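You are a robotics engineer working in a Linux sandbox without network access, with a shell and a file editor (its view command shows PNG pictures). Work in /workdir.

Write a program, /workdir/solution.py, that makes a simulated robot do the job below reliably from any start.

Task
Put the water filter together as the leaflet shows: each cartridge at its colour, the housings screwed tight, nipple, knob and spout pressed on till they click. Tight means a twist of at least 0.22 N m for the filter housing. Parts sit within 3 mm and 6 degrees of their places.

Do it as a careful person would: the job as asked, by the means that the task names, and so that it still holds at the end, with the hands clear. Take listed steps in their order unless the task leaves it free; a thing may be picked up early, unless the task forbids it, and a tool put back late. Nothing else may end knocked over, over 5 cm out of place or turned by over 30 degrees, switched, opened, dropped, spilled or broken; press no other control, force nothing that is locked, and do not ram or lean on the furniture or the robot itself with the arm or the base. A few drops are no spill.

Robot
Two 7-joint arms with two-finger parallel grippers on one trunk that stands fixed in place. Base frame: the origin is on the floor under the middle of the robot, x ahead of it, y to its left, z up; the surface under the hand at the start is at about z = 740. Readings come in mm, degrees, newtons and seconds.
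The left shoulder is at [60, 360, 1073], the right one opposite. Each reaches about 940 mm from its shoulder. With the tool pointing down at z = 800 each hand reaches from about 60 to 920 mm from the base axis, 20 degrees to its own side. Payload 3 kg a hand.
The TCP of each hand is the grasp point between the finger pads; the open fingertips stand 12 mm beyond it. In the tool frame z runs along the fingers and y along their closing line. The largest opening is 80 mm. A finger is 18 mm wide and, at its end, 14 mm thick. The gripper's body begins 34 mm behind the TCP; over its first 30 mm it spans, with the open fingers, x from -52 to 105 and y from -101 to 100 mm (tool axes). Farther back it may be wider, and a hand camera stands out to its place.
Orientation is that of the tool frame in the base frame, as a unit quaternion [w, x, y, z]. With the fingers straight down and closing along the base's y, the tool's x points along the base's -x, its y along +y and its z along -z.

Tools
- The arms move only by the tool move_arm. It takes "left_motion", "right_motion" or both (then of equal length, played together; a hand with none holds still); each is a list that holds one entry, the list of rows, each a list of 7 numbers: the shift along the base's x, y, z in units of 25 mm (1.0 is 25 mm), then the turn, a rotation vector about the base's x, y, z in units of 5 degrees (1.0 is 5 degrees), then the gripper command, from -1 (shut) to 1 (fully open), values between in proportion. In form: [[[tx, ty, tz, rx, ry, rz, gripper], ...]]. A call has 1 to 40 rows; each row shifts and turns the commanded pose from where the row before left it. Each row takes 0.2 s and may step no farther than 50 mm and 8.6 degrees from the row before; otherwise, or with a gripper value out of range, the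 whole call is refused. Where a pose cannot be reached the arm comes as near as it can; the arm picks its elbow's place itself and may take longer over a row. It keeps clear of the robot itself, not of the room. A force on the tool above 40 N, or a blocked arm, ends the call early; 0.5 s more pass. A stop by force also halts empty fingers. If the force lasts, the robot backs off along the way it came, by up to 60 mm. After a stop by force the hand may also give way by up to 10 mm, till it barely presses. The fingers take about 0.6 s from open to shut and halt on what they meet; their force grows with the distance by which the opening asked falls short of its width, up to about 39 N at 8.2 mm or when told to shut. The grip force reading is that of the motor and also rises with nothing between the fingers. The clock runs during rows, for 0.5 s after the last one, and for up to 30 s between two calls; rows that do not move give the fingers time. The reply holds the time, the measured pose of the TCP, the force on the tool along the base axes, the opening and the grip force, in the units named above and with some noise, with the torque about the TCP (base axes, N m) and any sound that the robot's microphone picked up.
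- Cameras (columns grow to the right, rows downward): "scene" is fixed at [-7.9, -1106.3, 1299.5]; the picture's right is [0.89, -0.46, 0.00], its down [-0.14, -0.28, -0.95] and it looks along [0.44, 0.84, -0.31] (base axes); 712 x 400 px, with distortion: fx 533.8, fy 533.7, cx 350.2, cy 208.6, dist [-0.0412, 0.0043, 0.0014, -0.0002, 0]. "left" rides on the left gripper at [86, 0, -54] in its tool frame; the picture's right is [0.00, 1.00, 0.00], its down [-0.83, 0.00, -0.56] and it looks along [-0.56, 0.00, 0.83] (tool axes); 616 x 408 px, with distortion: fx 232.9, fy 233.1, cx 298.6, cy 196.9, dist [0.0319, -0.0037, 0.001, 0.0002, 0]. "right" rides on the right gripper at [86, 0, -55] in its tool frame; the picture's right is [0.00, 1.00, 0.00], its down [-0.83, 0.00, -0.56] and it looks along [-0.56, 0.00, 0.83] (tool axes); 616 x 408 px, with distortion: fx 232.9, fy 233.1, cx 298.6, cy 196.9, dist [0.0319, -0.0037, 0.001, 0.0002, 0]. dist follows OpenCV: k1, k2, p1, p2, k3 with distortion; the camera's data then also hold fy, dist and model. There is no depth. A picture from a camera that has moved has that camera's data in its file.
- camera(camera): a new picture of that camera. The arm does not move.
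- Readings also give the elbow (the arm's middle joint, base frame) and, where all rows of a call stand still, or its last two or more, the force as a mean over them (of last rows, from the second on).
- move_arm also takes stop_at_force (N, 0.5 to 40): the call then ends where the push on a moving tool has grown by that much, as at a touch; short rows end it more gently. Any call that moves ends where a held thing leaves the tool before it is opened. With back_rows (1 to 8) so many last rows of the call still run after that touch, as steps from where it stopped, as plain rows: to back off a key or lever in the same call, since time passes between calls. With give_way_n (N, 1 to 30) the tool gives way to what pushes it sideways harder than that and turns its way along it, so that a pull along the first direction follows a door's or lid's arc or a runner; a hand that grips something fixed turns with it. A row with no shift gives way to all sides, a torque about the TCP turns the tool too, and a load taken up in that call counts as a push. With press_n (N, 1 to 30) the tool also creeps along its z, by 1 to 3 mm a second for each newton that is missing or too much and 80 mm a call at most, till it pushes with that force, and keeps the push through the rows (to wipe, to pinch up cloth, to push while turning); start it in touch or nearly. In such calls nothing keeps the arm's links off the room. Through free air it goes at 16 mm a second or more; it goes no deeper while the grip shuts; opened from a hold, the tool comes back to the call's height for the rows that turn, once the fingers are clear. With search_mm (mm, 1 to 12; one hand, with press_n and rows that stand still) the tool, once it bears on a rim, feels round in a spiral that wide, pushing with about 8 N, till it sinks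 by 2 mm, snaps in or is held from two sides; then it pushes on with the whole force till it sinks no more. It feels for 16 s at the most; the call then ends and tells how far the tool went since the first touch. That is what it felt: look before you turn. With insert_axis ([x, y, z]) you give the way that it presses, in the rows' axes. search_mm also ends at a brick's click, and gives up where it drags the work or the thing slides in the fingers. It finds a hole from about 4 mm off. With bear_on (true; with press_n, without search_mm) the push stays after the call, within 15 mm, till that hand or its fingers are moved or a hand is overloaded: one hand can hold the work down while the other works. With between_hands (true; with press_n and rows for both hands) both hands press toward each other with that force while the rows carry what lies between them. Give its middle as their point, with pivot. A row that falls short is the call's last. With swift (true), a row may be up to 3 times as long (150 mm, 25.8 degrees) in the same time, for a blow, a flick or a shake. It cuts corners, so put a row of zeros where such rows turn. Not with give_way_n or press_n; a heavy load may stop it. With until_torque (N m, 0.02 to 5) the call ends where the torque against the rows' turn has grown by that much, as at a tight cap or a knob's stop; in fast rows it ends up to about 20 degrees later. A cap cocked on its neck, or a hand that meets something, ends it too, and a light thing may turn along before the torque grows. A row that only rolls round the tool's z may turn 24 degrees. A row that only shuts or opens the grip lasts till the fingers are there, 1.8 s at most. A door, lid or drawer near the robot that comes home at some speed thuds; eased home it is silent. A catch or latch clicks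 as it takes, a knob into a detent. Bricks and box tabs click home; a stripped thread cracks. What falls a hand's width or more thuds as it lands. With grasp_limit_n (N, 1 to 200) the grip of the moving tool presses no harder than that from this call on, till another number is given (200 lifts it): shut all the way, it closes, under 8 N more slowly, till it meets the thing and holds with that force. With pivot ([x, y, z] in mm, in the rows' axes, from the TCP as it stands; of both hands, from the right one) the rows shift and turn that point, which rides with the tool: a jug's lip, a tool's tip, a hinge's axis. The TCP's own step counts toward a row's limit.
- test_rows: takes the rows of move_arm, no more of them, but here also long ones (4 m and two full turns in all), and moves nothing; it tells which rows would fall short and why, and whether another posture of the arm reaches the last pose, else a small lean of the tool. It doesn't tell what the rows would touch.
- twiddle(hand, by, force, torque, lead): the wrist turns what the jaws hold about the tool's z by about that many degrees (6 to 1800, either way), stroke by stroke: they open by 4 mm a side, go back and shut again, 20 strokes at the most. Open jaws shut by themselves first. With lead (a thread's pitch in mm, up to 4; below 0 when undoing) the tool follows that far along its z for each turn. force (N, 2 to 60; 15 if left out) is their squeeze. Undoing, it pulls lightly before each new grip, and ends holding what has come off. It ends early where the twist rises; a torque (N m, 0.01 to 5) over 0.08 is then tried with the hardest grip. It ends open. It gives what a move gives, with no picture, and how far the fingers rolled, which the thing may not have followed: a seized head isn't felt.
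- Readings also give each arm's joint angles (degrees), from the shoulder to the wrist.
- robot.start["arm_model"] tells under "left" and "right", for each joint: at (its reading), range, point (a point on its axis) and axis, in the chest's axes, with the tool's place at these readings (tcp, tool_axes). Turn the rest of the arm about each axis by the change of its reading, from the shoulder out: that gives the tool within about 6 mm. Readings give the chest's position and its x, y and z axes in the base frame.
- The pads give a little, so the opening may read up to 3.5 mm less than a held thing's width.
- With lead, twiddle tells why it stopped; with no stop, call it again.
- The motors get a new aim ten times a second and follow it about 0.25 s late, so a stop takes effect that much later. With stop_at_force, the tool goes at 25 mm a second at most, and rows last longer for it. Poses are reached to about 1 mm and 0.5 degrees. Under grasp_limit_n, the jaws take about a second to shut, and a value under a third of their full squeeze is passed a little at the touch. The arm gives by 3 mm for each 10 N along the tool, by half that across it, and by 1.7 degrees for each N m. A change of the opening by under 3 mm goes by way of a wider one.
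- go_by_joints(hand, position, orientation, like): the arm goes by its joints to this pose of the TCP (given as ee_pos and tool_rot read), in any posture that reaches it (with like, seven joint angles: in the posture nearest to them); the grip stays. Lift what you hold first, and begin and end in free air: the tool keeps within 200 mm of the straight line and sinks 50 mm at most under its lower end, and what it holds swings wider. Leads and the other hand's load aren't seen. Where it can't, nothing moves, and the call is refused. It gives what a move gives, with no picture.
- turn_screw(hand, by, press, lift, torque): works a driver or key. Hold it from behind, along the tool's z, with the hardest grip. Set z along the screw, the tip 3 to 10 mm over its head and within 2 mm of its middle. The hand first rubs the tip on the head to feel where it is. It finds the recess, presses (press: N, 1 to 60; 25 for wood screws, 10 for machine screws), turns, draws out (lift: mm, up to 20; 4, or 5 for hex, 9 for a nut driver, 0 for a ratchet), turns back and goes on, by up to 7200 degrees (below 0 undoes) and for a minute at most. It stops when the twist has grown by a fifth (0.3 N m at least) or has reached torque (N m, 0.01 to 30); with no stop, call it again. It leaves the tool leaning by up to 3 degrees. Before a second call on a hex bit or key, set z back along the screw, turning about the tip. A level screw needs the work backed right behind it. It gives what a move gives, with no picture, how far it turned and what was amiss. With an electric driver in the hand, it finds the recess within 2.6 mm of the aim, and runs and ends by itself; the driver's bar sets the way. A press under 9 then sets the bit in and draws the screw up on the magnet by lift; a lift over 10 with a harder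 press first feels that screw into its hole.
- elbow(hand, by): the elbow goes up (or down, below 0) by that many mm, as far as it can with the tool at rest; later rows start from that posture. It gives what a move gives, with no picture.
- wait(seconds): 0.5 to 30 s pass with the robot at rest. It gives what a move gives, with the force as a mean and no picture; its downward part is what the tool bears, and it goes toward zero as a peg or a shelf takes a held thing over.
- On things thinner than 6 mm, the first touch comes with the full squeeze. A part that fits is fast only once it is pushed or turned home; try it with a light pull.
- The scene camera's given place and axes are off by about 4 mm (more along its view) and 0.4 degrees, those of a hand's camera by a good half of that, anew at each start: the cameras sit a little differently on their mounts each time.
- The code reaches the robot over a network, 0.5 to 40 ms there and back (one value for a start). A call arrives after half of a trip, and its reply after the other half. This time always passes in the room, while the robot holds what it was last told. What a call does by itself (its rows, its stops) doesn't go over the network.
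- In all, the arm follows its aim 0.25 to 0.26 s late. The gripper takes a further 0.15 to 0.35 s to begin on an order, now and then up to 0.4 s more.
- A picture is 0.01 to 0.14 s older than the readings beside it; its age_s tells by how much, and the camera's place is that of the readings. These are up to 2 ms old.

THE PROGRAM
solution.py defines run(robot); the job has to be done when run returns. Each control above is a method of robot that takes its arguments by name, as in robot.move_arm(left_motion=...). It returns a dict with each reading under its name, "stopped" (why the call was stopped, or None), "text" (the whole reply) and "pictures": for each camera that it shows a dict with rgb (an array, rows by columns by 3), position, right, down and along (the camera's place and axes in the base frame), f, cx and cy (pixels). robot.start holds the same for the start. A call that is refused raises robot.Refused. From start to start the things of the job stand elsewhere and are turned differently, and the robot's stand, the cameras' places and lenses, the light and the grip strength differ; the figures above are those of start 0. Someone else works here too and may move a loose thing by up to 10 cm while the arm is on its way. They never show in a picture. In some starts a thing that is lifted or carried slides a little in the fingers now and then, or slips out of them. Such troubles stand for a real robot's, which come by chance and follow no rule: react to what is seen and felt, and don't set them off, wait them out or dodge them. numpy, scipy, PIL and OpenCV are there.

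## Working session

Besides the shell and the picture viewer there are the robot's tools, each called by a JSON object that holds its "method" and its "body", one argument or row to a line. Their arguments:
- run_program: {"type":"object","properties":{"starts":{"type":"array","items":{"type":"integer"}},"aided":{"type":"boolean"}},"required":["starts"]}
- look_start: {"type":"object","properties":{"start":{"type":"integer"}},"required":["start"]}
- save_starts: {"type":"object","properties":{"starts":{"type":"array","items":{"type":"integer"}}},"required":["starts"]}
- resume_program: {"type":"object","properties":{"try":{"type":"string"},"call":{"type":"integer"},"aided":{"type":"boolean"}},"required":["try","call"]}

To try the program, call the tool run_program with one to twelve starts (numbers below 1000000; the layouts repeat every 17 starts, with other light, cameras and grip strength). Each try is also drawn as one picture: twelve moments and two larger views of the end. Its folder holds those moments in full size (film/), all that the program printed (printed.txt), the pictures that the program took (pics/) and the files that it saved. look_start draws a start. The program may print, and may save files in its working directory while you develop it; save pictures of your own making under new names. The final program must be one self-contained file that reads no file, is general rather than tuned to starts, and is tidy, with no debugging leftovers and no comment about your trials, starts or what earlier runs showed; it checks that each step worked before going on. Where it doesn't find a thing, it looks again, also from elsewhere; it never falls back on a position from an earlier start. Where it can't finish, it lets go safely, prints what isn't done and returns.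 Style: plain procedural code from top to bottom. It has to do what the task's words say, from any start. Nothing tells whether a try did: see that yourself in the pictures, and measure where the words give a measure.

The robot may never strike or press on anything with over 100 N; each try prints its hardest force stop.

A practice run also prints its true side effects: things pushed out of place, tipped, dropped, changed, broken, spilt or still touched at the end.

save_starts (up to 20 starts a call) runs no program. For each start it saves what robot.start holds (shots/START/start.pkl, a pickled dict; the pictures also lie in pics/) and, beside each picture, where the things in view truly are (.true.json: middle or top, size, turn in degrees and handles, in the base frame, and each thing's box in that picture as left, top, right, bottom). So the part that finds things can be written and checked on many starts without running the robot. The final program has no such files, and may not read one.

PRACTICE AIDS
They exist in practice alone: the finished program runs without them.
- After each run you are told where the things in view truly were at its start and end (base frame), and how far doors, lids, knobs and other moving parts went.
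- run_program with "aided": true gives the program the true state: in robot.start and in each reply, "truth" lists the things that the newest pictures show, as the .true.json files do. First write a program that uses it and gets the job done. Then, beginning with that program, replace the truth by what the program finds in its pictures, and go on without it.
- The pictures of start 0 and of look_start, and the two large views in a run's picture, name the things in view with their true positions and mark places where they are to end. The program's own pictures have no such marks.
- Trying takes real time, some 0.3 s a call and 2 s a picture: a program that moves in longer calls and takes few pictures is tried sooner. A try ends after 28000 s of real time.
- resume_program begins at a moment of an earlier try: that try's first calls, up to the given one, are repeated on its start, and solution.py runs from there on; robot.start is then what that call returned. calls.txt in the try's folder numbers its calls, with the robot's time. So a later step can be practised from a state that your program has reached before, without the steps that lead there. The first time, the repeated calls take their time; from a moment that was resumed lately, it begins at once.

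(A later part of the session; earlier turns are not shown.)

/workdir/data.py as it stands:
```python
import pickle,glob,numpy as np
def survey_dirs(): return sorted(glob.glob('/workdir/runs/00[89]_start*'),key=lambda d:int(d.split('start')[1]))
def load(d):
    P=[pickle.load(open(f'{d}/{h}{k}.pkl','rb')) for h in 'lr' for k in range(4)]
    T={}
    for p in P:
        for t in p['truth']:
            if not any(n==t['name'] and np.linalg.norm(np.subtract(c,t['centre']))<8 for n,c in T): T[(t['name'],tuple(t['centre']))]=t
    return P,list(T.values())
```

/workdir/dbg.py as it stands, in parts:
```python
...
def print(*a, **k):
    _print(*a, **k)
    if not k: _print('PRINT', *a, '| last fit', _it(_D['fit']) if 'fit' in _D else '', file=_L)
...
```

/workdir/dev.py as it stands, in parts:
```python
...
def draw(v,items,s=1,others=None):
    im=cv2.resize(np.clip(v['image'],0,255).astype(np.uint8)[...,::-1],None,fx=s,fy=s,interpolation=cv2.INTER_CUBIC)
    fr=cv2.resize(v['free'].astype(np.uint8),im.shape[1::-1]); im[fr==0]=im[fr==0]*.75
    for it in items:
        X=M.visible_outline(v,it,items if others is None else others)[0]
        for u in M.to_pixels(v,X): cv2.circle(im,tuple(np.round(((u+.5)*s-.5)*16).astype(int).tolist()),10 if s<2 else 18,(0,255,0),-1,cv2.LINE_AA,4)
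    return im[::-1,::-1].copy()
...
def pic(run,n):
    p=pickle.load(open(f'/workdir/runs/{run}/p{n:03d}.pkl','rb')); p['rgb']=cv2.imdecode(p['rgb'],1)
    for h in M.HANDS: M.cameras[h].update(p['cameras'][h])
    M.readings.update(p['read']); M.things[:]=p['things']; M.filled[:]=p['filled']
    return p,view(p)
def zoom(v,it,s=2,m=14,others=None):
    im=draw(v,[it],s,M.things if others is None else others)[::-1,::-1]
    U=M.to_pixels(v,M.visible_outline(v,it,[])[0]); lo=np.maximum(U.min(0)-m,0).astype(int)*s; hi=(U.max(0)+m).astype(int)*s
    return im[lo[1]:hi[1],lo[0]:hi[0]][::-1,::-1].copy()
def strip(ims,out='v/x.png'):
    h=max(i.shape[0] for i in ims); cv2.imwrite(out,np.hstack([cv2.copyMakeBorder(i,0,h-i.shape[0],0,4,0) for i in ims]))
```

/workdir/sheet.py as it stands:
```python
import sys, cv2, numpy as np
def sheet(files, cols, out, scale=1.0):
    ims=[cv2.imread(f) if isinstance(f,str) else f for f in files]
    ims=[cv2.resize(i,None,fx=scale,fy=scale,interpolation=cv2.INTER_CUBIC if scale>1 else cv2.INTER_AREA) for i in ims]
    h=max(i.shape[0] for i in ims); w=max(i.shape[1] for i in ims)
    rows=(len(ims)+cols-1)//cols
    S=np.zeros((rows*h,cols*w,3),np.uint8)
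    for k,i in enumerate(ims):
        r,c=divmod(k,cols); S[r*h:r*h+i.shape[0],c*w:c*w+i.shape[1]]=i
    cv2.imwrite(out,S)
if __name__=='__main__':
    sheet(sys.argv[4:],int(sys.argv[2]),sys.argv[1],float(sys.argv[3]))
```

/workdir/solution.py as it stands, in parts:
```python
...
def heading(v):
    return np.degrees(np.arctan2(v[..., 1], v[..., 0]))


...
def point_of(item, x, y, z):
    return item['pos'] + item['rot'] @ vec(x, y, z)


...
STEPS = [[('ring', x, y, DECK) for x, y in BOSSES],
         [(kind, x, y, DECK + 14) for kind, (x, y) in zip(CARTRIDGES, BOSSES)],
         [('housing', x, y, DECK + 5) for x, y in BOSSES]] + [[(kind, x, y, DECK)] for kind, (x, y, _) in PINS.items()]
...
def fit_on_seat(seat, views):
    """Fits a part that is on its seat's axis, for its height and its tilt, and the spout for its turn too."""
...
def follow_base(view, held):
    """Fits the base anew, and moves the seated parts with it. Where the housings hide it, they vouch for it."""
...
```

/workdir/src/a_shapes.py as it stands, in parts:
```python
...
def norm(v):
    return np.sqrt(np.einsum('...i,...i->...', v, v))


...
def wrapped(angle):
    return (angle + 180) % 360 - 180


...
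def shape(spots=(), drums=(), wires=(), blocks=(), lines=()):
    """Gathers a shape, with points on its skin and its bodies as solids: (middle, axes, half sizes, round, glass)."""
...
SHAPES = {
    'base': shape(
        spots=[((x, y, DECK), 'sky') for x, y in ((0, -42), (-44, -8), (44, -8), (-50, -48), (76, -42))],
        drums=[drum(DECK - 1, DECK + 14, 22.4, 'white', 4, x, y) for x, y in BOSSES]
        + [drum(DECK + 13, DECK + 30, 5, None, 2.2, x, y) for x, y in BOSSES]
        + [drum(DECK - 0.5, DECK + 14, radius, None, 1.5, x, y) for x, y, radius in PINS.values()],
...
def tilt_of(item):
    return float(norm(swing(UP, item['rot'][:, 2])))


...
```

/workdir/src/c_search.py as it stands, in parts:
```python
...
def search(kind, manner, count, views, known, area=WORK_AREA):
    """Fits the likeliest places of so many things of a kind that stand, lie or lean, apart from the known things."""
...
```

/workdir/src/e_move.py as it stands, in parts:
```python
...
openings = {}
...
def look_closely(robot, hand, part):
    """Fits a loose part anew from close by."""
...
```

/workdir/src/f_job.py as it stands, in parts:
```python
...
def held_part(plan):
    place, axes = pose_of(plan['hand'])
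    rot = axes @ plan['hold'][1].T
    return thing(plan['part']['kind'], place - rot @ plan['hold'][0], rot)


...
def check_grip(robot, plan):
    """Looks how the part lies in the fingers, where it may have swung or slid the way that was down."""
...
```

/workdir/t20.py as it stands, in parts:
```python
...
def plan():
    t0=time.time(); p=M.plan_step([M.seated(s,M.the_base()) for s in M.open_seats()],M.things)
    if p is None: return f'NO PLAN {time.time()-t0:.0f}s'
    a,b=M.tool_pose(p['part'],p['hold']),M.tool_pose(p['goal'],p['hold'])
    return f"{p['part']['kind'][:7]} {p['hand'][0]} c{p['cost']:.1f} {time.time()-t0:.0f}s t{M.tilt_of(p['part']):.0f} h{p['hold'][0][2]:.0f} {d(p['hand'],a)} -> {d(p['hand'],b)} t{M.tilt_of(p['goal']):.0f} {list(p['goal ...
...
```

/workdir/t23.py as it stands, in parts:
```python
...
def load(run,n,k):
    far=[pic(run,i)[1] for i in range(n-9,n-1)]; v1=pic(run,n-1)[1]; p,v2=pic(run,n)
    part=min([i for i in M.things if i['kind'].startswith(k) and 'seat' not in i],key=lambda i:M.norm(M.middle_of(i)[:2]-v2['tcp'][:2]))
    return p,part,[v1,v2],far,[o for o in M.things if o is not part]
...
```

View /workdir/runs/023_start103/film.png

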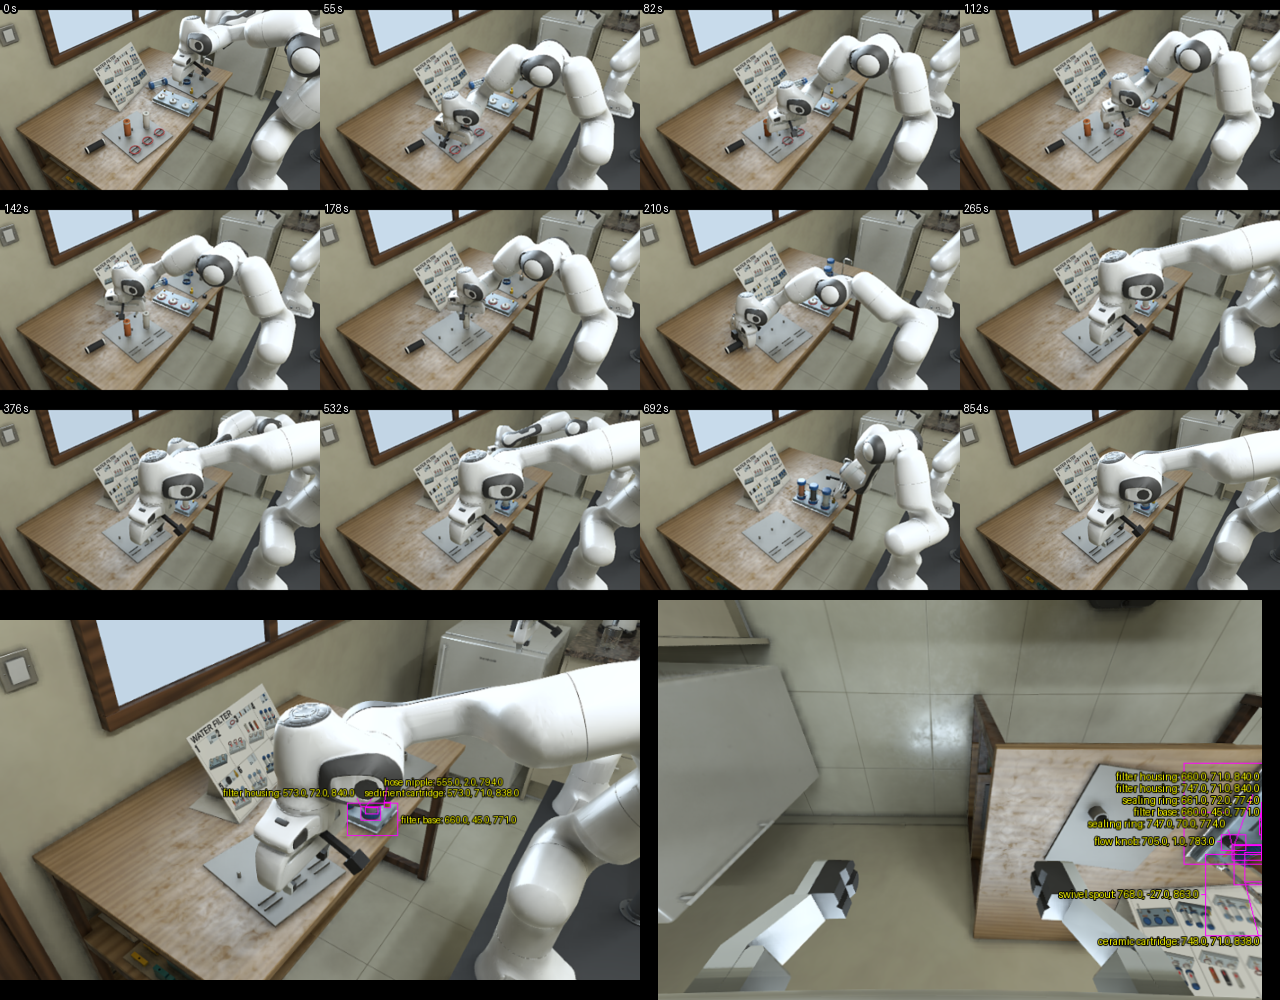

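```bash
cd /workdir && ls runs/023_start103/pics | grep png | tr '\n' ' ' | cut -c1-900; cat > t33.py <<'E'
import glob,re,collections
n=collections.Counter()
for d in sorted(glob.glob('runs/01[4-9]_*')+glob.glob('runs/02[0-2]_*')):
    T=open(d+'/log.txt').read()
    for blk in T.split('CARRY ')[1:]:
        head=blk.split('\n')[0]; body=blk.split('SURVEY')[0]
        if re.search(r"\('(nipple|knob|spout)'",head) and 'stop_=12' in body:
            h=re.findall(r'heard: ([a-z, ]+)',body.split('PRINT')[0]); k=(tuple(x.strip() for x in h),'PRINT Look' in body); n[k]+=1
            if k[0]!=('snap',): print(d,head[:40],k)
        for l in body.split('\n'):
            if 'twiddle' in l: n[re.sub(r'-?\d{3,}(\.\d)?','N',l.split('] e')[-1])[:200]]+=1
for k,v in n.items(): print(v,k)
E
python3 t33.py
```

```text
000_left.png 000_right.png 000_scene.png 005_left.png 006_right.png 009_left.png 010_right.png 012_left.png 013_right.png 015_left.png 016_right.png 020_left.png 030_left.png 040_left.png 043_left.png 053_left.png 061_left.png 064_left.png 073_left.png 086_left.png 089_left.png 097_left.png 110_left.png 112_left.png 122_left.png 133_left.png 135_left.png 144_left.png 156_left.png 164_left.png 171_left.png 175_right.png 177_right.png 180_right.png 182_right.png 191_right.png 202_right.png 211_right.png 213_right.png 220_right.png 228_right.png 240_right.png 242_right.png 251_right.png 258_right.png 260_right.png 262_right.png 265_right.png 272_right.png 282_left.png 289_left.png 296_left.png 308_left.png 310_left.png 317_left.png 328_left.png 330_left.png 332_left.png 334_left.png 336_left.png 343_left.png 353_right.png 355_right.png 357_right.png 359_right.png 367_right.png 377_right.png
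runs/015_start12 #254 real864 knob right c7.7 h15 [447 -1 ((), False)
runs/017_start38 #550 real3063 spout right c3.6 h151 [565 (('snap', 'pop', 'snap'), False)
runs/018_start41 #13 real872 spout left c-25.0 h151 [678  ((), False)
runs/022_start57 #507 real1102 spout right c8.6 h154 [573 (('snap', 'pop', 'snap', 'pop'), True)
runs/022_start57 #543 real1177 spout left c-21.8 h151 [73 (('snap', 'pop', 'snap'), True)
runs/022_start57 #571 real1214 spout left c-20.5 h151 [72 ((), False)
runs/022_start59 #649 real1251 spout left c-24.8 h151 [68 ((), False)
1     #N tN r twiddle by=N force=30 torqu=0.33 lead=3 p[N -23.5 N] F[0 -0 0] o66.9 j[14 37 19 94 -15 51 -69] fingers rolled: N | strokes: 7 | stopped: the twist at the wrist rose to the torque asked for
1     #N tN r twiddle by=N force=30 torqu=0.33 lead=3 p[N -42.1 N] F[-0 -0 -0] o68.6 j[8 24 24 N -14 42 -65] fingers rolled: N | strokes: 7 | stopped: the twist at the wrist rose to the torque asked for
1     #N tN r twiddle by=N force=30 torqu=0.33 lead=3 p[N -5.9 N] F[0 -0 0] o68.1 j[16 54 19 64 -17 65 -70] fingers rolled: N | strokes: 7 | stopped: the twist at the wrist rose to the torque asked for
1     #N tN r twiddle by=N force=30 torqu=0.33 lead=3 p[N -0.0 N] F[0 0 0] o68.5 j[10 35 26 N -19 50 -63] fingers rolled: N | strokes: 7 | stopped: the twist at the wrist rose to the torque asked for
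1     #N tN r twiddle by=N force=30 torqu=0.33 lead=3 p[N 85.8 N] F[-0 -1 1] o67.8 j[18 46 26 81 -21 57 -68] fingers rolled: N | strokes: 7 | stopped: the twist at the wrist rose to the torque asked for
1     #N tN l twiddle by=N force=30 torqu=0.33 lead=3 p[N N N] F[0 0 0] o67.9 j[8 26 10 N -7 44 -49] fingers rolled: N | strokes: 7 | stopped: the twist at the wrist rose to the torque asked for
89 N fingers rolled: N | strokes: 7 | stopped: the twist at the wrist rose to the torque asked for
13 N fingers rolled: N | strokes: 6 | stopped: the twist at the wrist rose to the torque asked for
84 (('snap',), False)
4 ((), False)
1 N fingers rolled: 0.0 | strokes: 2 | stopped: the twist at the wrist rose to the torque asked for
1 (('snap', 'pop', 'snap'), False)
2 (('snap',), True)
1 (('snap', 'pop', 'snap', 'pop'), True)
1 (('snap', 'pop', 'snap'), True)
```

```bash
cd /workdir && for x in "015_start12 254" "017_start38 550" "022_start57 507"; do set -- $x; echo "== $1"; sed -n "/^CARRY #$2 /,/^CARRY\|^SURVEY/p" runs/$1/log.txt | grep -v "pic [0-9]" | head -32 | sed 's/ j\[[^]]*\] e[0-9]*//' | cut -c1-190; done
```

```text
== 015_start12
CARRY #254 real864 knob right c7.7 h15 [447 -177 759] lean11 yaw181 -> [615 21 787] lean15 yaw99 ('knob', 45.0, -45.0, 32.0)
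    #255 t723 l 25  p[401.5 638.5 1119.0] F[-0 0 1] o79.7 
    #256 t730 r 28  p[446.9 -177.8 822.1] F[-0 0 -0] o80.0 
 close knob [451.7 -180.0 745.2] t20.6 m0.88 s1.0 sure0.71 err[0.2 -0.2 0.5] truetilt23 yaw134.0 moved [-0.5 -0.5 -0.0]
    #258 t731 r 2  p[447.0 -177.7 808.5] F[0 -0 -1] o43.9 
    #259 t734 r 10 stop_=6 p[447.3 -177.1 762.8] F[0 -0 -0] o43.9 
    #260 t734 r 2  p[446.9 -178.0 758.8] F[-1 -1 2] o43.6 
    #261 t736 r 1 grasp=200 p[446.7 -178.0 758.7] F[-0 -1 -0] o27.2 
    #262 t739 r 9 stop_=10 p[446.3 -177.5 791.6] F[-0 1 -1] o27.2 
    #263 t743 r 20  p[615.6 20.2 822.1] F[0 1 -0] o27.2 
 inhand shift[0.1 0.0 0.2] turn[0.1 13.9 -0.3] m0.59 err[-0.2 -0.8 -0.9] truetilt5 yaw51.0
 base base [574.5 70.7 740.2] t0.0 m0.87 s0.4 sure0.55 err[0.5 1.7 0.2] truetilt0 yaw-4.0 h-4.3
    #265 t745 r 3  p[616.7 23.2 805.0] F[0 -0 0] o27.2 
    #266 t746 r 1  p[616.2 22.1 805.9] F[0 0 0] o27.2 
    #267 t748 r 27 stop_=7 p[615.8 22.8 800.9] F[-0 -0 0] o27.2 stopped in row 9 (right hand): touch
    #268 t753 r 4 press=8 searc=4 p[615.8 20.2 788.8] F[1 0 2] o27.1 the right tool went since the first touch: [-0.1, -2.9, -12.0] | stopped in row 4 (right hand): it sank and bears again, 
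    #269 t756 r 18 stop_=12 p[615.8 20.2 788.3] F[-0 1 1] o27.1 stopped in row 10 (right hand): touch
    #270 t758 r 13 stop_=3.5 p[615.8 20.2 789.1] F[-0 -1 0] o27.1 stopped in row 7 (right hand): touch
    #271 t759 r 1 grasp=200 p[615.8 20.1 789.1] F[-0 0 -0] o44.0 
    #272 t761 r 5  p[615.8 19.3 844.7] F[0 -0 -0] o44.0 
 base base [574.4 69.5 740.2] t0.0 m0.90 s0.4 sure0.53 err[0.4 0.5 0.2] truetilt0 yaw-4.0 h-4.2
 onseat knob [616.0 21.6 772.6] t0.2 m0.72 s1.0 sure0.57 err[0.0 -0.4 -0.4] truetilt0 yaw49.0 off [0.0 0.3 0.4]
CARRY #273 real904 spout right c8.4 h151 [542 -341 898] lean1 yaw79 -> [679 17 923] lean0 yaw176 ('spout', 108.0, -45.0, 32.0)
== 017_start38
CARRY #550 real3063 spout right c3.6 h151 [565 -282 898] lean0 yaw20 -> [613 51 923] lean0 yaw24 ('spout', 108.0, -45.0, 32.0)
    #551 t1347 l 26  p[399.0 640.4 1118.4] F[-0 0 0] o26.9 
    #552 t1350 r 15  p[564.2 -282.2 956.9] F[0 0 -0] o79.8 
 close spout [568.8 -279.9 746.6] t0.0 m0.51 s0.8 sure0.36 err[1.8 0.7 -13.9] truetilt1 yaw-92.0 moved [3.8 2.4 0.0]
    #554 t1352 r 2  p[569.0 -279.9 947.6] F[-0 1 -1] o27.2 
    #555 t1354 r 10 stop_=6 p[568.9 -280.2 903.0] F[-0 -1 0] o27.2 
    #556 t1355 r 2  p[568.9 -280.0 897.8] F[1 0 0] o27.2 
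    #557 t1356 r 1 grasp=200 p[568.9 -280.1 897.8] F[-1 0 1] o10.2 
    #558 t1359 r 9 stop_=10 p[569.1 -279.0 929.7] F[0 -0 -0] o10.2 
    #559 t1362 r 13  p[611.8 49.2 958.7] F[1 -0 -0] o10.2 
 inhand shift[0.2 -0.0 0.1] turn[0.0 -0.2 -0.0] m0.49 err[5.3 2.0 -1.1] truetilt4 yaw-86.0
 base base [650.2 161.7 740.2] t0.0 m0.59 s0.2 sure0.16 err[1.2 -0.4 0.2] truetilt0 yaw-86.0 h-86.1
    #561 t1364 r 3  p[614.7 51.3 942.0] F[-2 0 -1] o10.1 
    #562 t1365 r 1  p[612.8 51.1 942.1] F[0 0 -0] o10.1 
    #563 t1366 r 1  p[612.4 50.3 942.9] F[-1 -1 1] o10.1 
    #564 t1371 r 27 stop_=7 p[615.3 52.4 921.4] F[7 5 -2] o10.2 heard: snap | stopped in row 23 (right hand): touch
    #565 t1374 r 18 stop_=12 p[616.1 53.1 921.7] F[10 8 -2] o10.2 stopped in row 13 (right hand): touch
    #566 t1375 r 13 stop_=3.5 p[615.6 52.8 921.9] F[1 -0 -1] o10.3 heard: pop | stopped in row 4 (right hand): touch
    #567 t1376 r 1 grasp=200 p[615.6 52.9 922.0] F[0 -0 0] o27.1 heard: snap
    #568 t1378 r 7  p[615.1 52.8 979.1] F[0 -1 0] o27.1 
 base base [649.0 160.9 740.2] t0.0 m0.92 s0.3 sure0.49 err[1.0 -0.2 0.2] truetilt0 yaw-87.0 h-86.6
 onseat spout [610.4 50.4 772.1] t0.1 m0.63 s0.9 sure0.50 err[0.7 0.3 -0.3] truetilt0 yaw-87.0 off [-0.1 0.0 -0.0]
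    #570 t1383 r 22  p[399.0 -640.2 1118.9] F[-0 -1 0] o27.1 
    #571 t1385 r elbow by=300 p[400.1 -639.9 1118.4] F[1 1 -0] o27.1 right hand out of reach, approached as far as the arm can: row 1
    #572 t1387 l 10  p[486.0 573.9 1053.8] F[0 -0 -1] o79.8 
    #575 t1389 l 6  p[670.1 576.2 1036.7] F[-1 -0 -0] o79.8 
    #578 t1392 l 8  p[672.0 263.2 1037.8] F[0 -0 -0] o79.8 
    #581 t1394 l 6  p[484.1 265.4 1056.8] F[0 -0 0] o79.8 
SURVEY 12 real3136  
== 022_start57
CARRY #507 real1102 spout right c8.6 h154 [573 -288 903] lean27 yaw-69 -> [725 180 926] lean30 yaw189 ('spout', 108.0, -45.0, 32.0)
    #508 t1246 r 35  p[572.5 -288.5 962.6] F[-0 -0 0] o79.8 
 close spout [573.6 -295.8 749.1] t3.4 m0.46 s0.7 sure0.33 err[-1.1 -0.6 -0.2] truetilt3 yaw-178.0 moved [-0.3 0.2 -0.0]
    #510 t1247 r 2  p[573.5 -288.5 952.6] F[0 -0 -0] o27.2 
    #511 t1250 r 10 stop_=6 p[573.6 -287.8 906.9] F[0 -0 0] o27.2 
    #512 t1251 r 2  p[572.3 -288.4 902.7] F[-0 -0 -0] o27.2 
    #513 t1252 r 1 grasp=200 p[571.9 -288.2 902.7] F[-2 -2 -1] o10.4 
    #514 t1254 r 9 stop_=10 p[572.8 -288.8 935.1] F[0 0 -1] o10.7 
    #515 t1263 r 40  p[720.1 165.1 1075.1] F[-1 1 -1] o10.7 
    #516 t1264 r 6  p[724.1 178.9 961.3] F[0 -0 -1] o10.7 
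 inhand shift[-8.0 0.0 13.9] turn[-0.3 -0.1 -1.5] m0.35 err[-0.7 -1.7 -16.7] truetilt2 yaw84.0
 base base [661.4 83.0 740.2] t0.0 m0.85 s0.2 sure0.35 err[-1.6 1.0 0.2] truetilt0 yaw79.0 h79.1
    #518 t1266 r 2  p[724.8 181.1 960.2] F[0 -1 -1] o10.7 
    #519 t1267 r 1  p[724.4 180.1 960.5] F[-0 0 -2] o10.7 
    #520 t1273 r 27 stop_=7 p[723.8 180.6 933.5] F[0 1 0] o10.7 
    #521 t1277 r 18 stop_=12 p[725.2 179.8 926.3] F[1 -1 7] o10.7 heard: snap
    #522 t1280 r 13 stop_=3.5 p[725.2 179.8 926.3] F[2 -3 3] o10.7 
    #523 t1285 r 23 stop_=20 p[725.3 179.8 926.2] F[0 -2 -0] o10.7 stopped in row 23 (right hand): touch
    #524 t1288 r 13 stop_=3.5 p[724.3 180.7 931.0] F[1 0 -1] o10.7 heard: pop
    #525 t1295 r 29 stop_=28 p[725.2 180.3 925.9] F[-3 -5 22] o10.6 heard: snap
    #526 t1296 r 13 stop_=3.5 p[725.1 180.3 925.9] F[1 -1 0] o10.6 stopped in row 3 (right hand): touch
    #527 t1297 r 1 grasp=200 p[723.8 180.8 925.3] F[1 -1 0] o27.4 heard: pop
    #528 t1299 r 7  p[724.2 180.0 980.9] F[0 0 0] o27.4 
 base base [661.8 83.2 740.2] t0.0 m0.81 s0.2 sure0.36 err[-1.2 1.2 0.2] truetilt0 yaw79.0 h79.3
 onseat spout [726.2 180.9 772.1] t0.1 m0.40 s0.7 sure0.29 err[-5.9 0.2 0.6] truetilt4 yaw86.0 off [0.0 0.0 -0.0]
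PRINT Looking again: the spout does not look right on its seat | last fit spout [726.1 180.9 772.1] t0.1 m0.16 s0.7 sure0.00 err[-7.3 11.7 0.6] truetilt4 yaw86.0
    #530 t1302 r 11 stop_=15 p[724.2 180.4 1030.7] F[-1 0 0] o27.4 
    #531 t1309 r 31  p[399.4 -641.8 1118.3] F[-0 0 0] o27.4 
    #532 t1311 l 10  p[487.1 574.6 1054.9] F[0 0 -0] o80.2 
    #535 t1313 l 6  p[669.0 575.5 1035.2] F[-0 -0 0] o80.2 
    #538 t1316 l 8  p[670.4 264.4 1037.3] F[-0 0 0] o80.2 
    #541 t1318 l 6  p[486.7 264.5 1054.2] F[-0 -1 -0] o80.2 
```

```bash
cd /workdir && cat > t34.py <<'E'
import cv2,numpy as np,sys
d='runs/023_start103/pics/'
ims=[cv2.imread(d+n+'.png')[::-1,::-1] for n in ('086_left','171_left','367_right','377_right')]
cv2.imwrite('v/x.png',np.vstack([np.hstack(ims[:2]),np.hstack(ims[2:])]))
E
python3 t34.py; cat runs/023_start103/pics/086_left.json | head -c 600
```

```text
{"position": [590.0, 122.7, 899.8], "right": [0.5804, 0.8143, 0.0044], "down": [0.6738, -0.4833, 0.559], "along": [0.4573, -0.3214, -0.8292], "f": 232.9, "cx": 298.6, "cy": 196.9, "fy": 233.1, "dist": [0.0319, -0.0037, 0.001, 0.0002, 0], "model": "radial", "age_s": 0.027}
```

View /workdir/v/x.png

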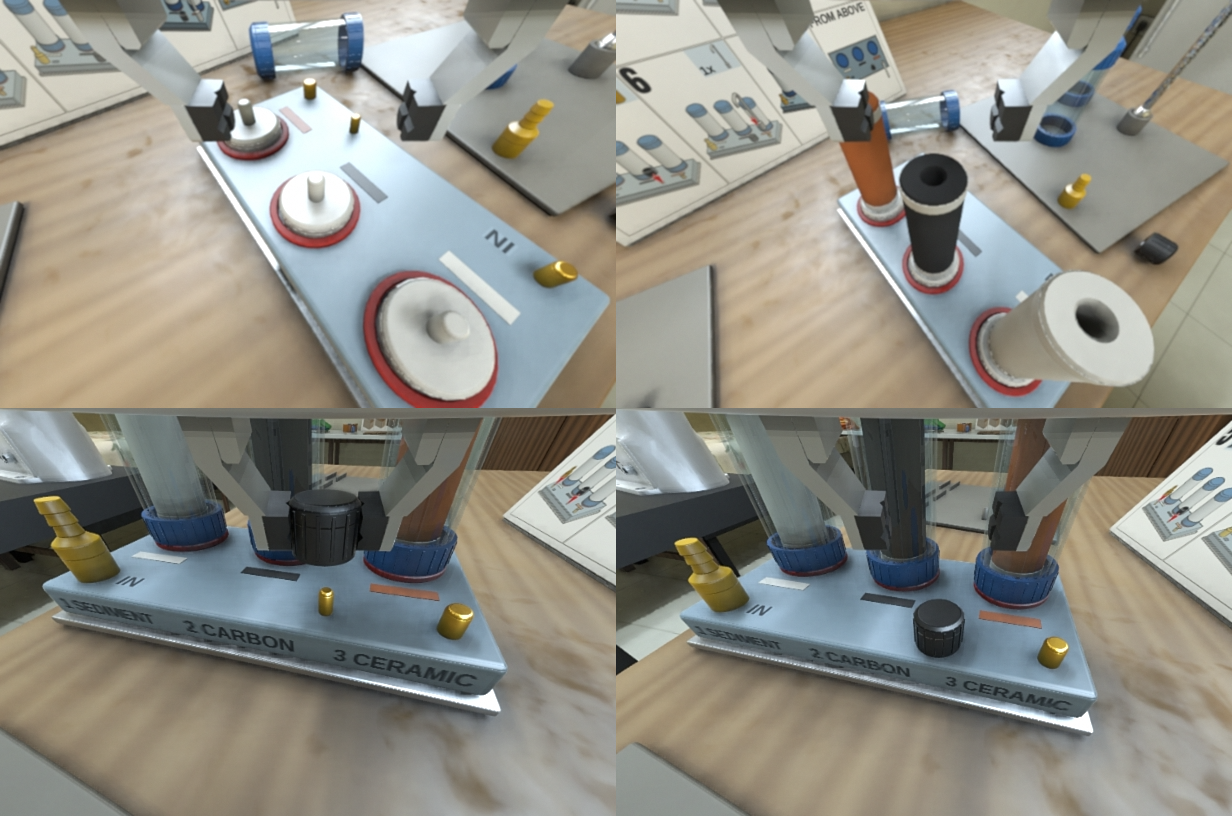

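```bash
cd /workdir && export OMP_NUM_THREADS=1 && grep "#268 " runs/015_start12/log.txt; grep -h "searc=4" runs/01[4-9]*/log.txt runs/02[0-2]*/log.txt | sed 's/.*e1[0-9][0-9][0-9] //; s/\[[^]]*\]//g; s/row [0-9]* ([a-z ]*)//; s/left\|right//g; s/[0-9.]* mm/N/g' | sort | uniq -c | sort -rn | cut -c1-260; cat runs/0*/log.txt | grep -o "heard: [^|]*" | sort | uniq -c | sort -rn | head; python3 - <<'E'
import pickle,glob
ks={}
for f in glob.glob('/workdir/runs/022_start5[127]/p*.pkl'):
    r=pickle.load(open(f,'rb'))['read']
    for k,v in r.items():
        if k not in ks or k=='heard': ks[k]=v
print({k:(v if k in('heard','sound','sounds') else '') for k,v in ks.items()})
E
```

```text
    #268 t753 r 4 press=8 searc=4 p[615.8 20.2 788.8] F[1 0 2] o27.1 j[12 45 21 103 29 28 -97] e1242 the right tool went since the first touch: [-0.1, -2.9, -12.0] | stopped in row 4 (right hand): it sank and bears again, or is held from two sides
     14 the  tool went since the first touch:  | stopped in : it sank and bears again, or is held from two sides
     14 the  tool went since the first touch: 
      7 the  tool went since the first touch:  | heard: snap | stopped in : it sank and bears again, or is held from two sides
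      1     #79 t147 l 4 press=8 searc=4 p F o55.7 j the  tool went since the first touch:  | stopped in : it sank and bears again, or is held from two sides
      1     #58 t116 l 4 press=8 searc=4 p F o54.8 j the  tool went since the first touch: 
      1     #48 t100 l 4 press=8 searc=4 p F o54.9 j the  tool went since the first touch:  | stopped in : the force on the tool passed its limit at 40 N (the readings are from after the stop)
      1     #36 t71 l 4 press=8 searc=4 p F o55.0 j the  tool went since the first touch:  | stopped in : it sank and bears again, or is held from two sides
      1     #347 t810 l 4 press=8 searc=4 p F o27.5 j the  tool went since the first touch:  | heard: snap | stopped in : it sank and bears again, or is held from two sides
      1     #29 t65 l 4 press=8 searc=4 p F o55.0 j the  tool went since the first touch:  | stopped in : the force on the tool passed its limit at 40 N (the readings are from after the stop)
      1     #116 t229 l 4 press=8 searc=4 p F o34.2 j the  tool went since the first touch: 
     93 heard: snap 
     35 heard: thud
      7 heard: thud 
      4 heard: snap
      3 heard: pop
      2 heard: thud, thud
      1 heard: pop 
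{'stopped': '', 'text': '', 'time': '', 'left_ee_pos': '', 'left_tool_rot': '', 'left_wrist_force': '', 'left_moment': '', 'left_opening': '', 'left_grip_force': '', 'left_joint angles': '', 'left_elbow': '', 'right_ee_pos': '', 'right_tool_rot': '', 'right_wrist_force': '', 'right_moment': '', 'right_opening': '', 'right_grip_force': '', 'right_joint angles': '', 'right_elbow': '', "right joints allow a turn about the tool's z of": '', 'chest position': '', 'chest axes': '', "left joints allow a turn about the tool's z of": '', 'left_mean force': '', 'right_mean force': '', 'left hand out of reach, approached as far as the arm can': '', 'right hand out of reach, approached as far as the arm can': ''}
```

```bash
cd /workdir && export OMP_NUM_THREADS=1 && cp -r src src_023 && cp solution.py solution_023.py && grep -l "passed its limit" runs/01[4-9]*/log.txt runs/02[0-2]*/log.txt; cat > t35.py <<'E'
from dev import *
ims=[]
for d in ['017_start46','022_start51','016_start23','016_start25']:
    L=open('runs/'+d+'/log.txt').read().split('\n')
    for i,l in enumerate(L):
        if l.startswith(' onseat spout') and L[i-1].startswith(' base') and 'pic' in L[i-2]:
            n=int(L[i-2].split()[2]); p,v=pic(d,n)
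            M.follow_base(v,p['plan']['goal']); part=M.fit_on_seat(M.STEPS[-1][0],[v])
            ims.append(draw(v,[part],1,M.things))
            T=[t for t in p['truth'] if t['name'] in('swivel spout','filter base')]; print([(t['centre'],t['yaw'],t['tilt']) for t in T], M.point_of(part,0,-28,90), M.heading(part['rot'][:,0]))
cv2.imwrite('v/x.png',np.vstack([np.hstack(ims[:2]),np.hstack(ims[2:])]))
E
python3 t35.py
```

```text
runs/014_start6/log.txt
runs/016_start25/log.txt
runs/016_start28/log.txt
runs/017_start38/log.txt
[([575.0, 72.0, 771.0], -4.0, 0), ([679.0, -9.0, 863.0], 0.0, 0)] [676.95  -9.29 861.91] -3.185498454198943
[([529.0, 54.0, 771.0], 75.0, 0), ([628.0, 139.0, 863.0], 74.0, 0)] [628.35 139.44 862.05] 75.74525221307657
[([661.0, 84.0, 771.0], 79.0, 0), ([752.0, 176.0, 863.0], 79.0, 0)] [751.91 174.93 862.17] 76.68607439941383
[([632.0, 47.0, 771.0], 89.0, 0), ([706.0, 153.0, 863.0], 87.0, 0)] [706.93 153.04 861.88] 88.87266298630071
```

View /workdir/v/x.png

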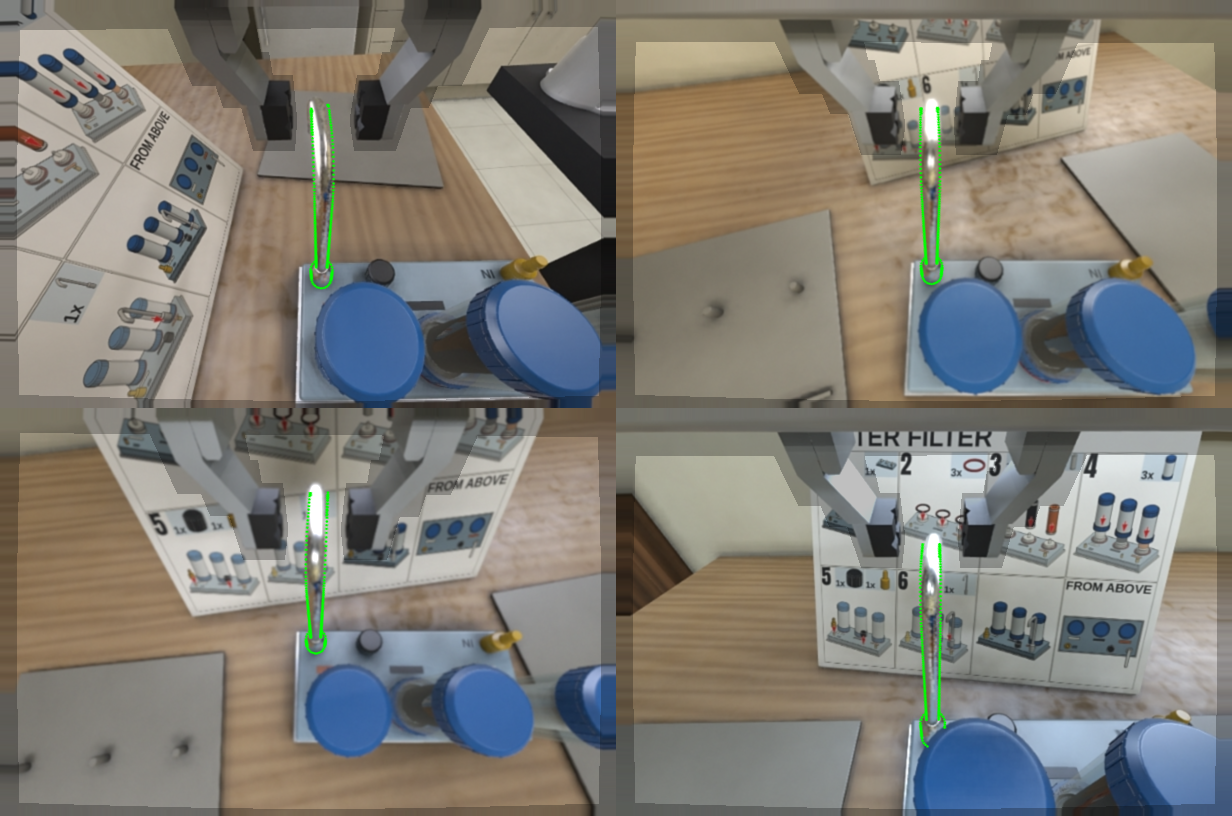

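```bash
cd /workdir && export OMP_NUM_THREADS=1 && cat > t36.py <<'E'
from dev import *
C=[]
for d in sorted(glob.glob('runs/01[5-9]_*')+glob.glob('runs/02[0-2]_*')):
    L=open(d+'/log.txt').read().split('\n')
    for i,l in enumerate(L):
        if l.startswith(' onseat spout') and L[i-1].startswith(' base') and 'pic' in L[i-2]: C.append((d[5:],int(L[i-2].split()[2])))
old=M.SHAPES['spout']; G=M.GOOSENECK
def sh(r1,r2): return M.shape(spots=old['spots'],drums=old['drums'],wires=[(G[:2],r1,None),(G[1:],r2,None)])
V=[old]+[sh(5.45,r) for r in (5.2,5,4.7,4.4,4)]
E=[];Q=[]
for d,n in C:
    p,v=pic(d,n); M.SHAPES['spout']=old
    M.follow_base(v,p['plan']['goal']); T={t['name']:t['yaw'] for t in p['truth']}; row=[];q=[]
    for s in V:
        M.SHAPES['spout']=s; part=M.fit_on_seat(M.STEPS[-1][0],[v])
        row.append(M.wrapped(M.heading(part['rot'][:,0])-T['swivel spout'])); q.append(part['match'])
    E.append(row);Q.append(q)
print(np.sqrt(np.mean(np.square(E),0)),abs(np.array(E)).max(0),np.mean(Q,0))
M.SHAPES['spout']=old; ims=[]
for d,n in [c for c in C if c[0] in('017_start46','022_start51','016_start23','016_start25','021_start43','022_start64')]:
    p,v=pic(d,n); M.follow_base(v,p['plan']['goal']); part=M.fit_on_seat(M.STEPS[-1][0],[v]); ims.append(zoom(v,part,3,16))
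strip(ims)
E
python3 t36.py
```

```text
[1.2  1.11 1.1  1.14 1.48 1.55] [3.19 2.63 3.59 3.69 3.8  4.14] [0.67 0.68 0.68 0.66 0.64 0.64]
```

View /workdir/v/x.png

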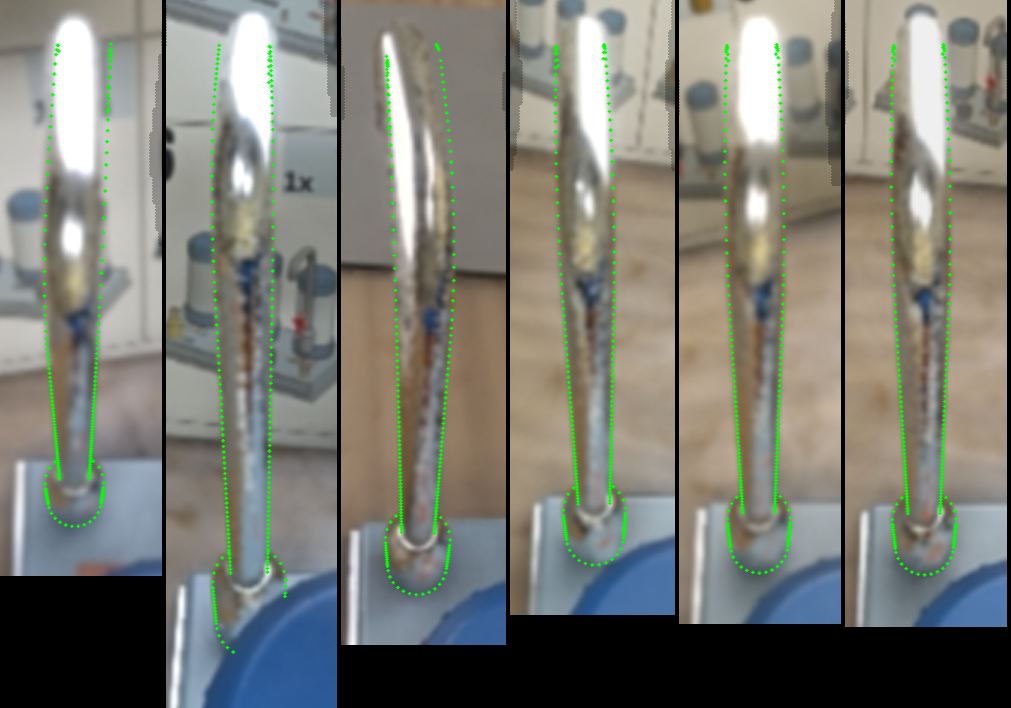

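```bash
cd /workdir && export OMP_NUM_THREADS=1 && cat > t37.py <<'E'
from dev import *
import inspect
C=[]
for d in sorted(glob.glob('runs/01[5-9]_*')+glob.glob('runs/02[0-2]_*')):
    L=open(d+'/log.txt').read().split('\n')
    for i,l in enumerate(L):
        if l.startswith(' onseat spout') and L[i-1].startswith(' base') and 'pic' in L[i-2]: C.append((d[5:],int(L[i-2].split()[2])))
def dim(v,mode):
    im=v['image']
    if mode==0: return v
    if mode==1: return dict(v,image=np.minimum(im,190))
    if mode==2: return dict(v,image=np.minimum(im,170))
    k={3:3,4:5,5:7}[mode]
    m=cv2.dilate((im.min(2)>0.9*im.max()).astype(np.uint8),cv2.getStructuringElement(cv2.MORPH_ELLIPSE,(k,k)))
    w=(1-m).astype(np.float32)[...,None]; fill=cv2.GaussianBlur(im*w,(0,0),2)/(cv2.GaussianBlur(w,(0,0),2)[...,None]+1e-6)
    return dict(v,image=np.where(w>0,im,fill).astype(np.float32))
E=[];Q=[]
for d,n in C:
    p,v=pic(d,n)
    M.follow_base(v,p['plan']['goal']); T={t['name']:t['yaw'] for t in p['truth']}; row=[];q=[]
    for mode in range(6):
        part=M.fit_on_seat(M.STEPS[-1][0],[dim(v,mode)])
        row.append(M.wrapped(M.heading(part['rot'][:,0])-T['swivel spout'])); q.append(part['match'])
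    E.append(row);Q.append(q)
print(np.sqrt(np.mean(np.square(E),0)),abs(np.array(E)).max(0),np.mean(Q,0))
E
python3 t37.py
```

```text
[1.2  0.8  1.19 0.8  0.7  3.41] [ 3.19  2.49  4.82  2.05  1.55 15.83] [0.67 0.69 0.68 0.69 0.68 0.66]
```

```bash
cd /workdir && for r in 016_start25 016_start28 017_start38; do echo == $r; grep -v "pic [0-9]" runs/$r/log.txt | grep -B7 -A6 "passed its limit" | sed 's/ j\[[^]]*\] e[0-9]*//' | cut -c1-200; done
```

```text
== 016_start25
 inhand shift[-0.2 0.0 -0.4] turn[-0.1 -2.3 -0.1] m0.57 err[0.5 1.8 -0.5] truetilt2 yaw-90.0
 base base [636.7 45.3 739.0] t0.0 m0.70 s0.5 sure0.41 err[-0.3 1.3 -1.0] truetilt0 yaw88.0 h88.1
    #25 t60 r 3  p[613.5 133.4 799.7] F[0 -0 0] o54.6 
    #26 t60 r 1  p[613.6 133.5 799.7] F[-0 -1 1] o54.6 
    #27 t61 r 1  p[614.9 132.9 799.3] F[-0 -0 -1] o54.6 
    #28 t64 r 27 stop_=7 p[615.2 133.0 792.3] F[-0 0 1] o54.6 stopped in row 13 (right hand): touch
    #29 t67 r 4 press=8 searc=4 p[615.0 132.9 784.4] F[0 -1 1] o54.6 the right tool went since the first touch: [-0.3, -0.1, -7.5] | stopped in row 4 (right hand): it sank and bears again, or is held 
    #30 t68 r 1 grasp=200 p[614.5 132.9 784.4] F[0 0 -0] o62.9 stopped in row 1 (right hand): the force on the tool passed its limit at 40 N (the readings are from after the stop)
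    #31 t69 r 5  p[613.5 132.3 840.7] F[-0 0 -1] o71.4 
 base base [636.5 45.1 739.1] t0.0 m0.82 s0.5 sure0.50 err[-0.6 1.1 -0.9] truetilt0 yaw88.0 h88.0
 onseat ring [614.3 132.6 771.0] t0.3 m0.71 s0.6 sure0.38 err[-0.7 0.6 -0.5] truetilt0 yaw-90.0 off [-0.3 -0.4 -0.1]
CARRY #32 real103 ring left c7.2 h10 [472 453 767] lean0 yaw-94 -> [608 -41 782] lean0 yaw-90 ('ring', -87.0, 25.0, 32.0)
    #33 t75 r 24  p[401.1 -636.6 1119.8] F[-1 0 -1] o71.4 
    #34 t79 l 17  p[474.8 451.1 826.7] F[-1 0 0] o79.8 
== 016_start28
    #236 t617 r 5  p[569.3 57.1 844.4] F[0 -1 0] o38.2 
 base base [682.9 58.8 740.2] t0.0 m0.96 s0.3 sure0.50 err[-0.1 0.8 0.2] truetilt0 yaw-22.0 h-22.1
 onseat nipple [568.8 56.5 772.2] t0.1 m0.68 s0.9 sure0.49 err[-0.1 0.5 0.4] truetilt0 yaw64.0 off [0.1 -0.1 -0.0]
    #238 t622 r 22  p[633.8 -254.4 899.5] F[0 0 0] o79.9 
 close knob [633.4 -252.9 748.1] t0.0 m0.97 s1.0 sure0.77 err[0.4 0.1 0.1] truetilt0 yaw75.0 moved [-0.7 0.5 0.0]
CARRY #239 real801 knob left c17.2 h19 [629 -253 767] lean45 yaw-182 -> [705 -3 791] lean45 yaw-135 ('knob', 45.0, -45.0, 32.0)
    #240 t628 r 17  p[397.5 -640.4 1118.8] F[0 -0 -1] o79.9 
    #241 t636 l 35  p[627.3 -259.1 938.3] F[-0 0 2] o80.1 stopped in row 33 (left hand): the force on the tool passed its limit at 43 N (the readings are from after the stop)
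PRINT Looking again: a move was stopped: stopped in row 33 (left hand): the force on the tool passed its limit at 43 N (the readings are from after the stop); the commanded pose is now the measured on
    #242 t639 l 11 stop_=15 p[626.9 -258.6 987.4] F[0 -0 0] o80.1 
    #243 t646 l 33  p[401.3 642.3 1119.4] F[0 -0 0] o80.1 
    #244 t648 l 10  p[484.0 573.5 1054.3] F[-0 -1 0] o80.1 
    #247 t650 l 6  p[671.2 576.4 1036.1] F[-1 0 -1] o80.1 
    #250 t653 l 8  p[666.8 263.7 1034.9] F[1 -0 1] o80.1 
    #253 t655 l 6  p[487.5 264.3 1056.0] F[-0 0 0] o80.1 
== 017_start38
    #42 t91 l 3  p[674.5 163.3 799.8] F[-0 0 0] o56.1 
    #43 t92 l 1  p[674.5 163.3 799.9] F[0 -1 -1] o56.1 
    #44 t92 l 1  p[675.9 163.4 800.0] F[-0 0 -0] o56.1 
    #45 t93 l 1  p[675.9 163.3 800.2] F[-0 0 1] o56.1 
    #46 t94 l 1  p[675.4 164.2 800.2] F[-0 0 1] o56.1 
    #47 t98 l 27 stop_=7 p[675.2 163.9 784.6] F[2 -4 0] o56.1 stopped in row 20 (left hand): touch
    #48 t99 l 2  p[675.2 163.9 784.7] F[2 -3 -2] o56.1 
    #49 t101 l 1 grasp=200 p[674.7 163.8 784.8] F[0 -1 0] o71.4 stopped in row 1 (left hand): the force on the tool passed its limit at 40 N (the readings are from after the stop)
    #50 t103 l 7  p[674.8 164.3 840.7] F[0 -0 0] o71.4 
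 base base [650.6 161.0 740.1] t0.0 m0.88 s0.7 sure0.65 err[0.6 -1.0 0.1] truetilt0 yaw-85.0 h-85.1
 onseat ring [675.6 163.5 772.0] t0.3 m0.71 s0.6 sure0.38 err[0.6 -0.5 0.6] truetilt0 yaw-90.0 off [0.1 0.4 -0.1]
CARRY #51 real203 ring left c6.8 h10 [523 377 767] lean0 yaw-122 -> [668 250 783] lean0 yaw-110 ('ring', -87.0, 25.0, 32.0)
    #52 t106 l 11  p[523.2 374.6 827.0] F[-0 -0 0] o80.2 
 close ring [522.1 376.7 756.4] t0.0 m0.70 s1.0 sure0.56 err[-0.9 -0.3 1.0] truetilt0 yaw-90.0 moved [-0.6 -0.1 0.1]
```

```bash
cd /workdir && export OMP_NUM_THREADS=1 && cat > t38.py <<'E'
from dev import *
import copy
def dim(v):
    im=v['image']
    m=cv2.dilate((im.min(2)>0.9*im.max()).astype(np.uint8),cv2.getStructuringElement(cv2.MORPH_ELLIPSE,(5,5)))
    w=(1-m).astype(np.float32)[...,None]; fill=cv2.GaussianBlur(im*w,(0,0),2)/(cv2.GaussianBlur(w,(0,0),2)[...,None]+1e-6)
    return dict(v,image=np.where(w>0,im,fill).astype(np.float32))
def err(part,p):
    t=[t for t in p['truth'] if t['name']=='swivel spout'][0]
    e=M.point_of(part,0,-28,90.5)-t['centre']
    return [M.wrapped(M.heading(part['rot'][:,0])-t['yaw']),M.norm(e[:2]),e[2],M.tilt_of(part)-t['tilt']]
R={'close':[],'inhand':[]}
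for d in sorted(glob.glob('runs/01[5-9]_*')+glob.glob('runs/02[0-2]_*')):
    L=open(d+'/log.txt').read().split('\n')
    for i,l in enumerate(L):
        if 'pic' not in L[i-1]: continue
        n=int(L[i-1].split()[2])
        if l.startswith(' close spout') or l.startswith(' inhand'):
            p=pickle.load(open(f'{d}/p{n:03d}.pkl','rb'))
            if not p['plan'] or p['plan']['part']['kind']!='spout': continue
            p,v=pic(d[5:],n); row=[]
            T=[t for t in p['truth'] if t['name']=='swivel spout']
            if not T or T[0]['tilt']>20: continue
            for w in (v,dim(v)):
                M.look=lambda *a: w; plan=copy.copy(p['plan']); M.openings[plan['hand']]=0
                try:
                    if 'close' in l: row+=err(M.look_closely(None,plan['hand'],plan['loose'])[0],p)
                    else: M.check_grip(None,plan); row+=err(M.held_part(plan),p)
                except M.Setback as e: print(d,n,e,w is v); row+=[0]*4
            R[l.split()[0]].append(row)
for k,E in R.items(): print(k,len(E),np.sqrt(np.mean(np.square(E),0)),np.median(abs(np.array(E)),0),abs(np.array(E)).max(0))
E
python3 t38.py; grep -h "onseat ring" runs/017*/log.txt runs/022*/log.txt | sed 's/.*off \[//; s/\]//' | awk '{printf "%.0f\n",$3}' | sort -n | uniq -c
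```

```text
runs/017_start41 214 the spout is no longer where it was False
runs/022_start59 157 the spout is no longer where it was False
close 62 [2.52 1.97 2.54 0.68 1.83 1.53 1.9  0.47] [0.6  0.73 0.38 0.33 0.59 0.76 0.35 0.31] [13.56  8.29 13.94  3.27 12.8   6.7  13.95  1.66]
inhand 46 [7.15 3.66 5.42 1.09 7.16 3.73 4.79 1.08] [1.88 1.01 1.07 0.47 1.85 1.09 1.02 0.47] [23.15 11.19 27.37  3.49 23.31 11.19 21.33  3.53]
     46 -0
      6 0
      2 4
      2 5
      1 10
```

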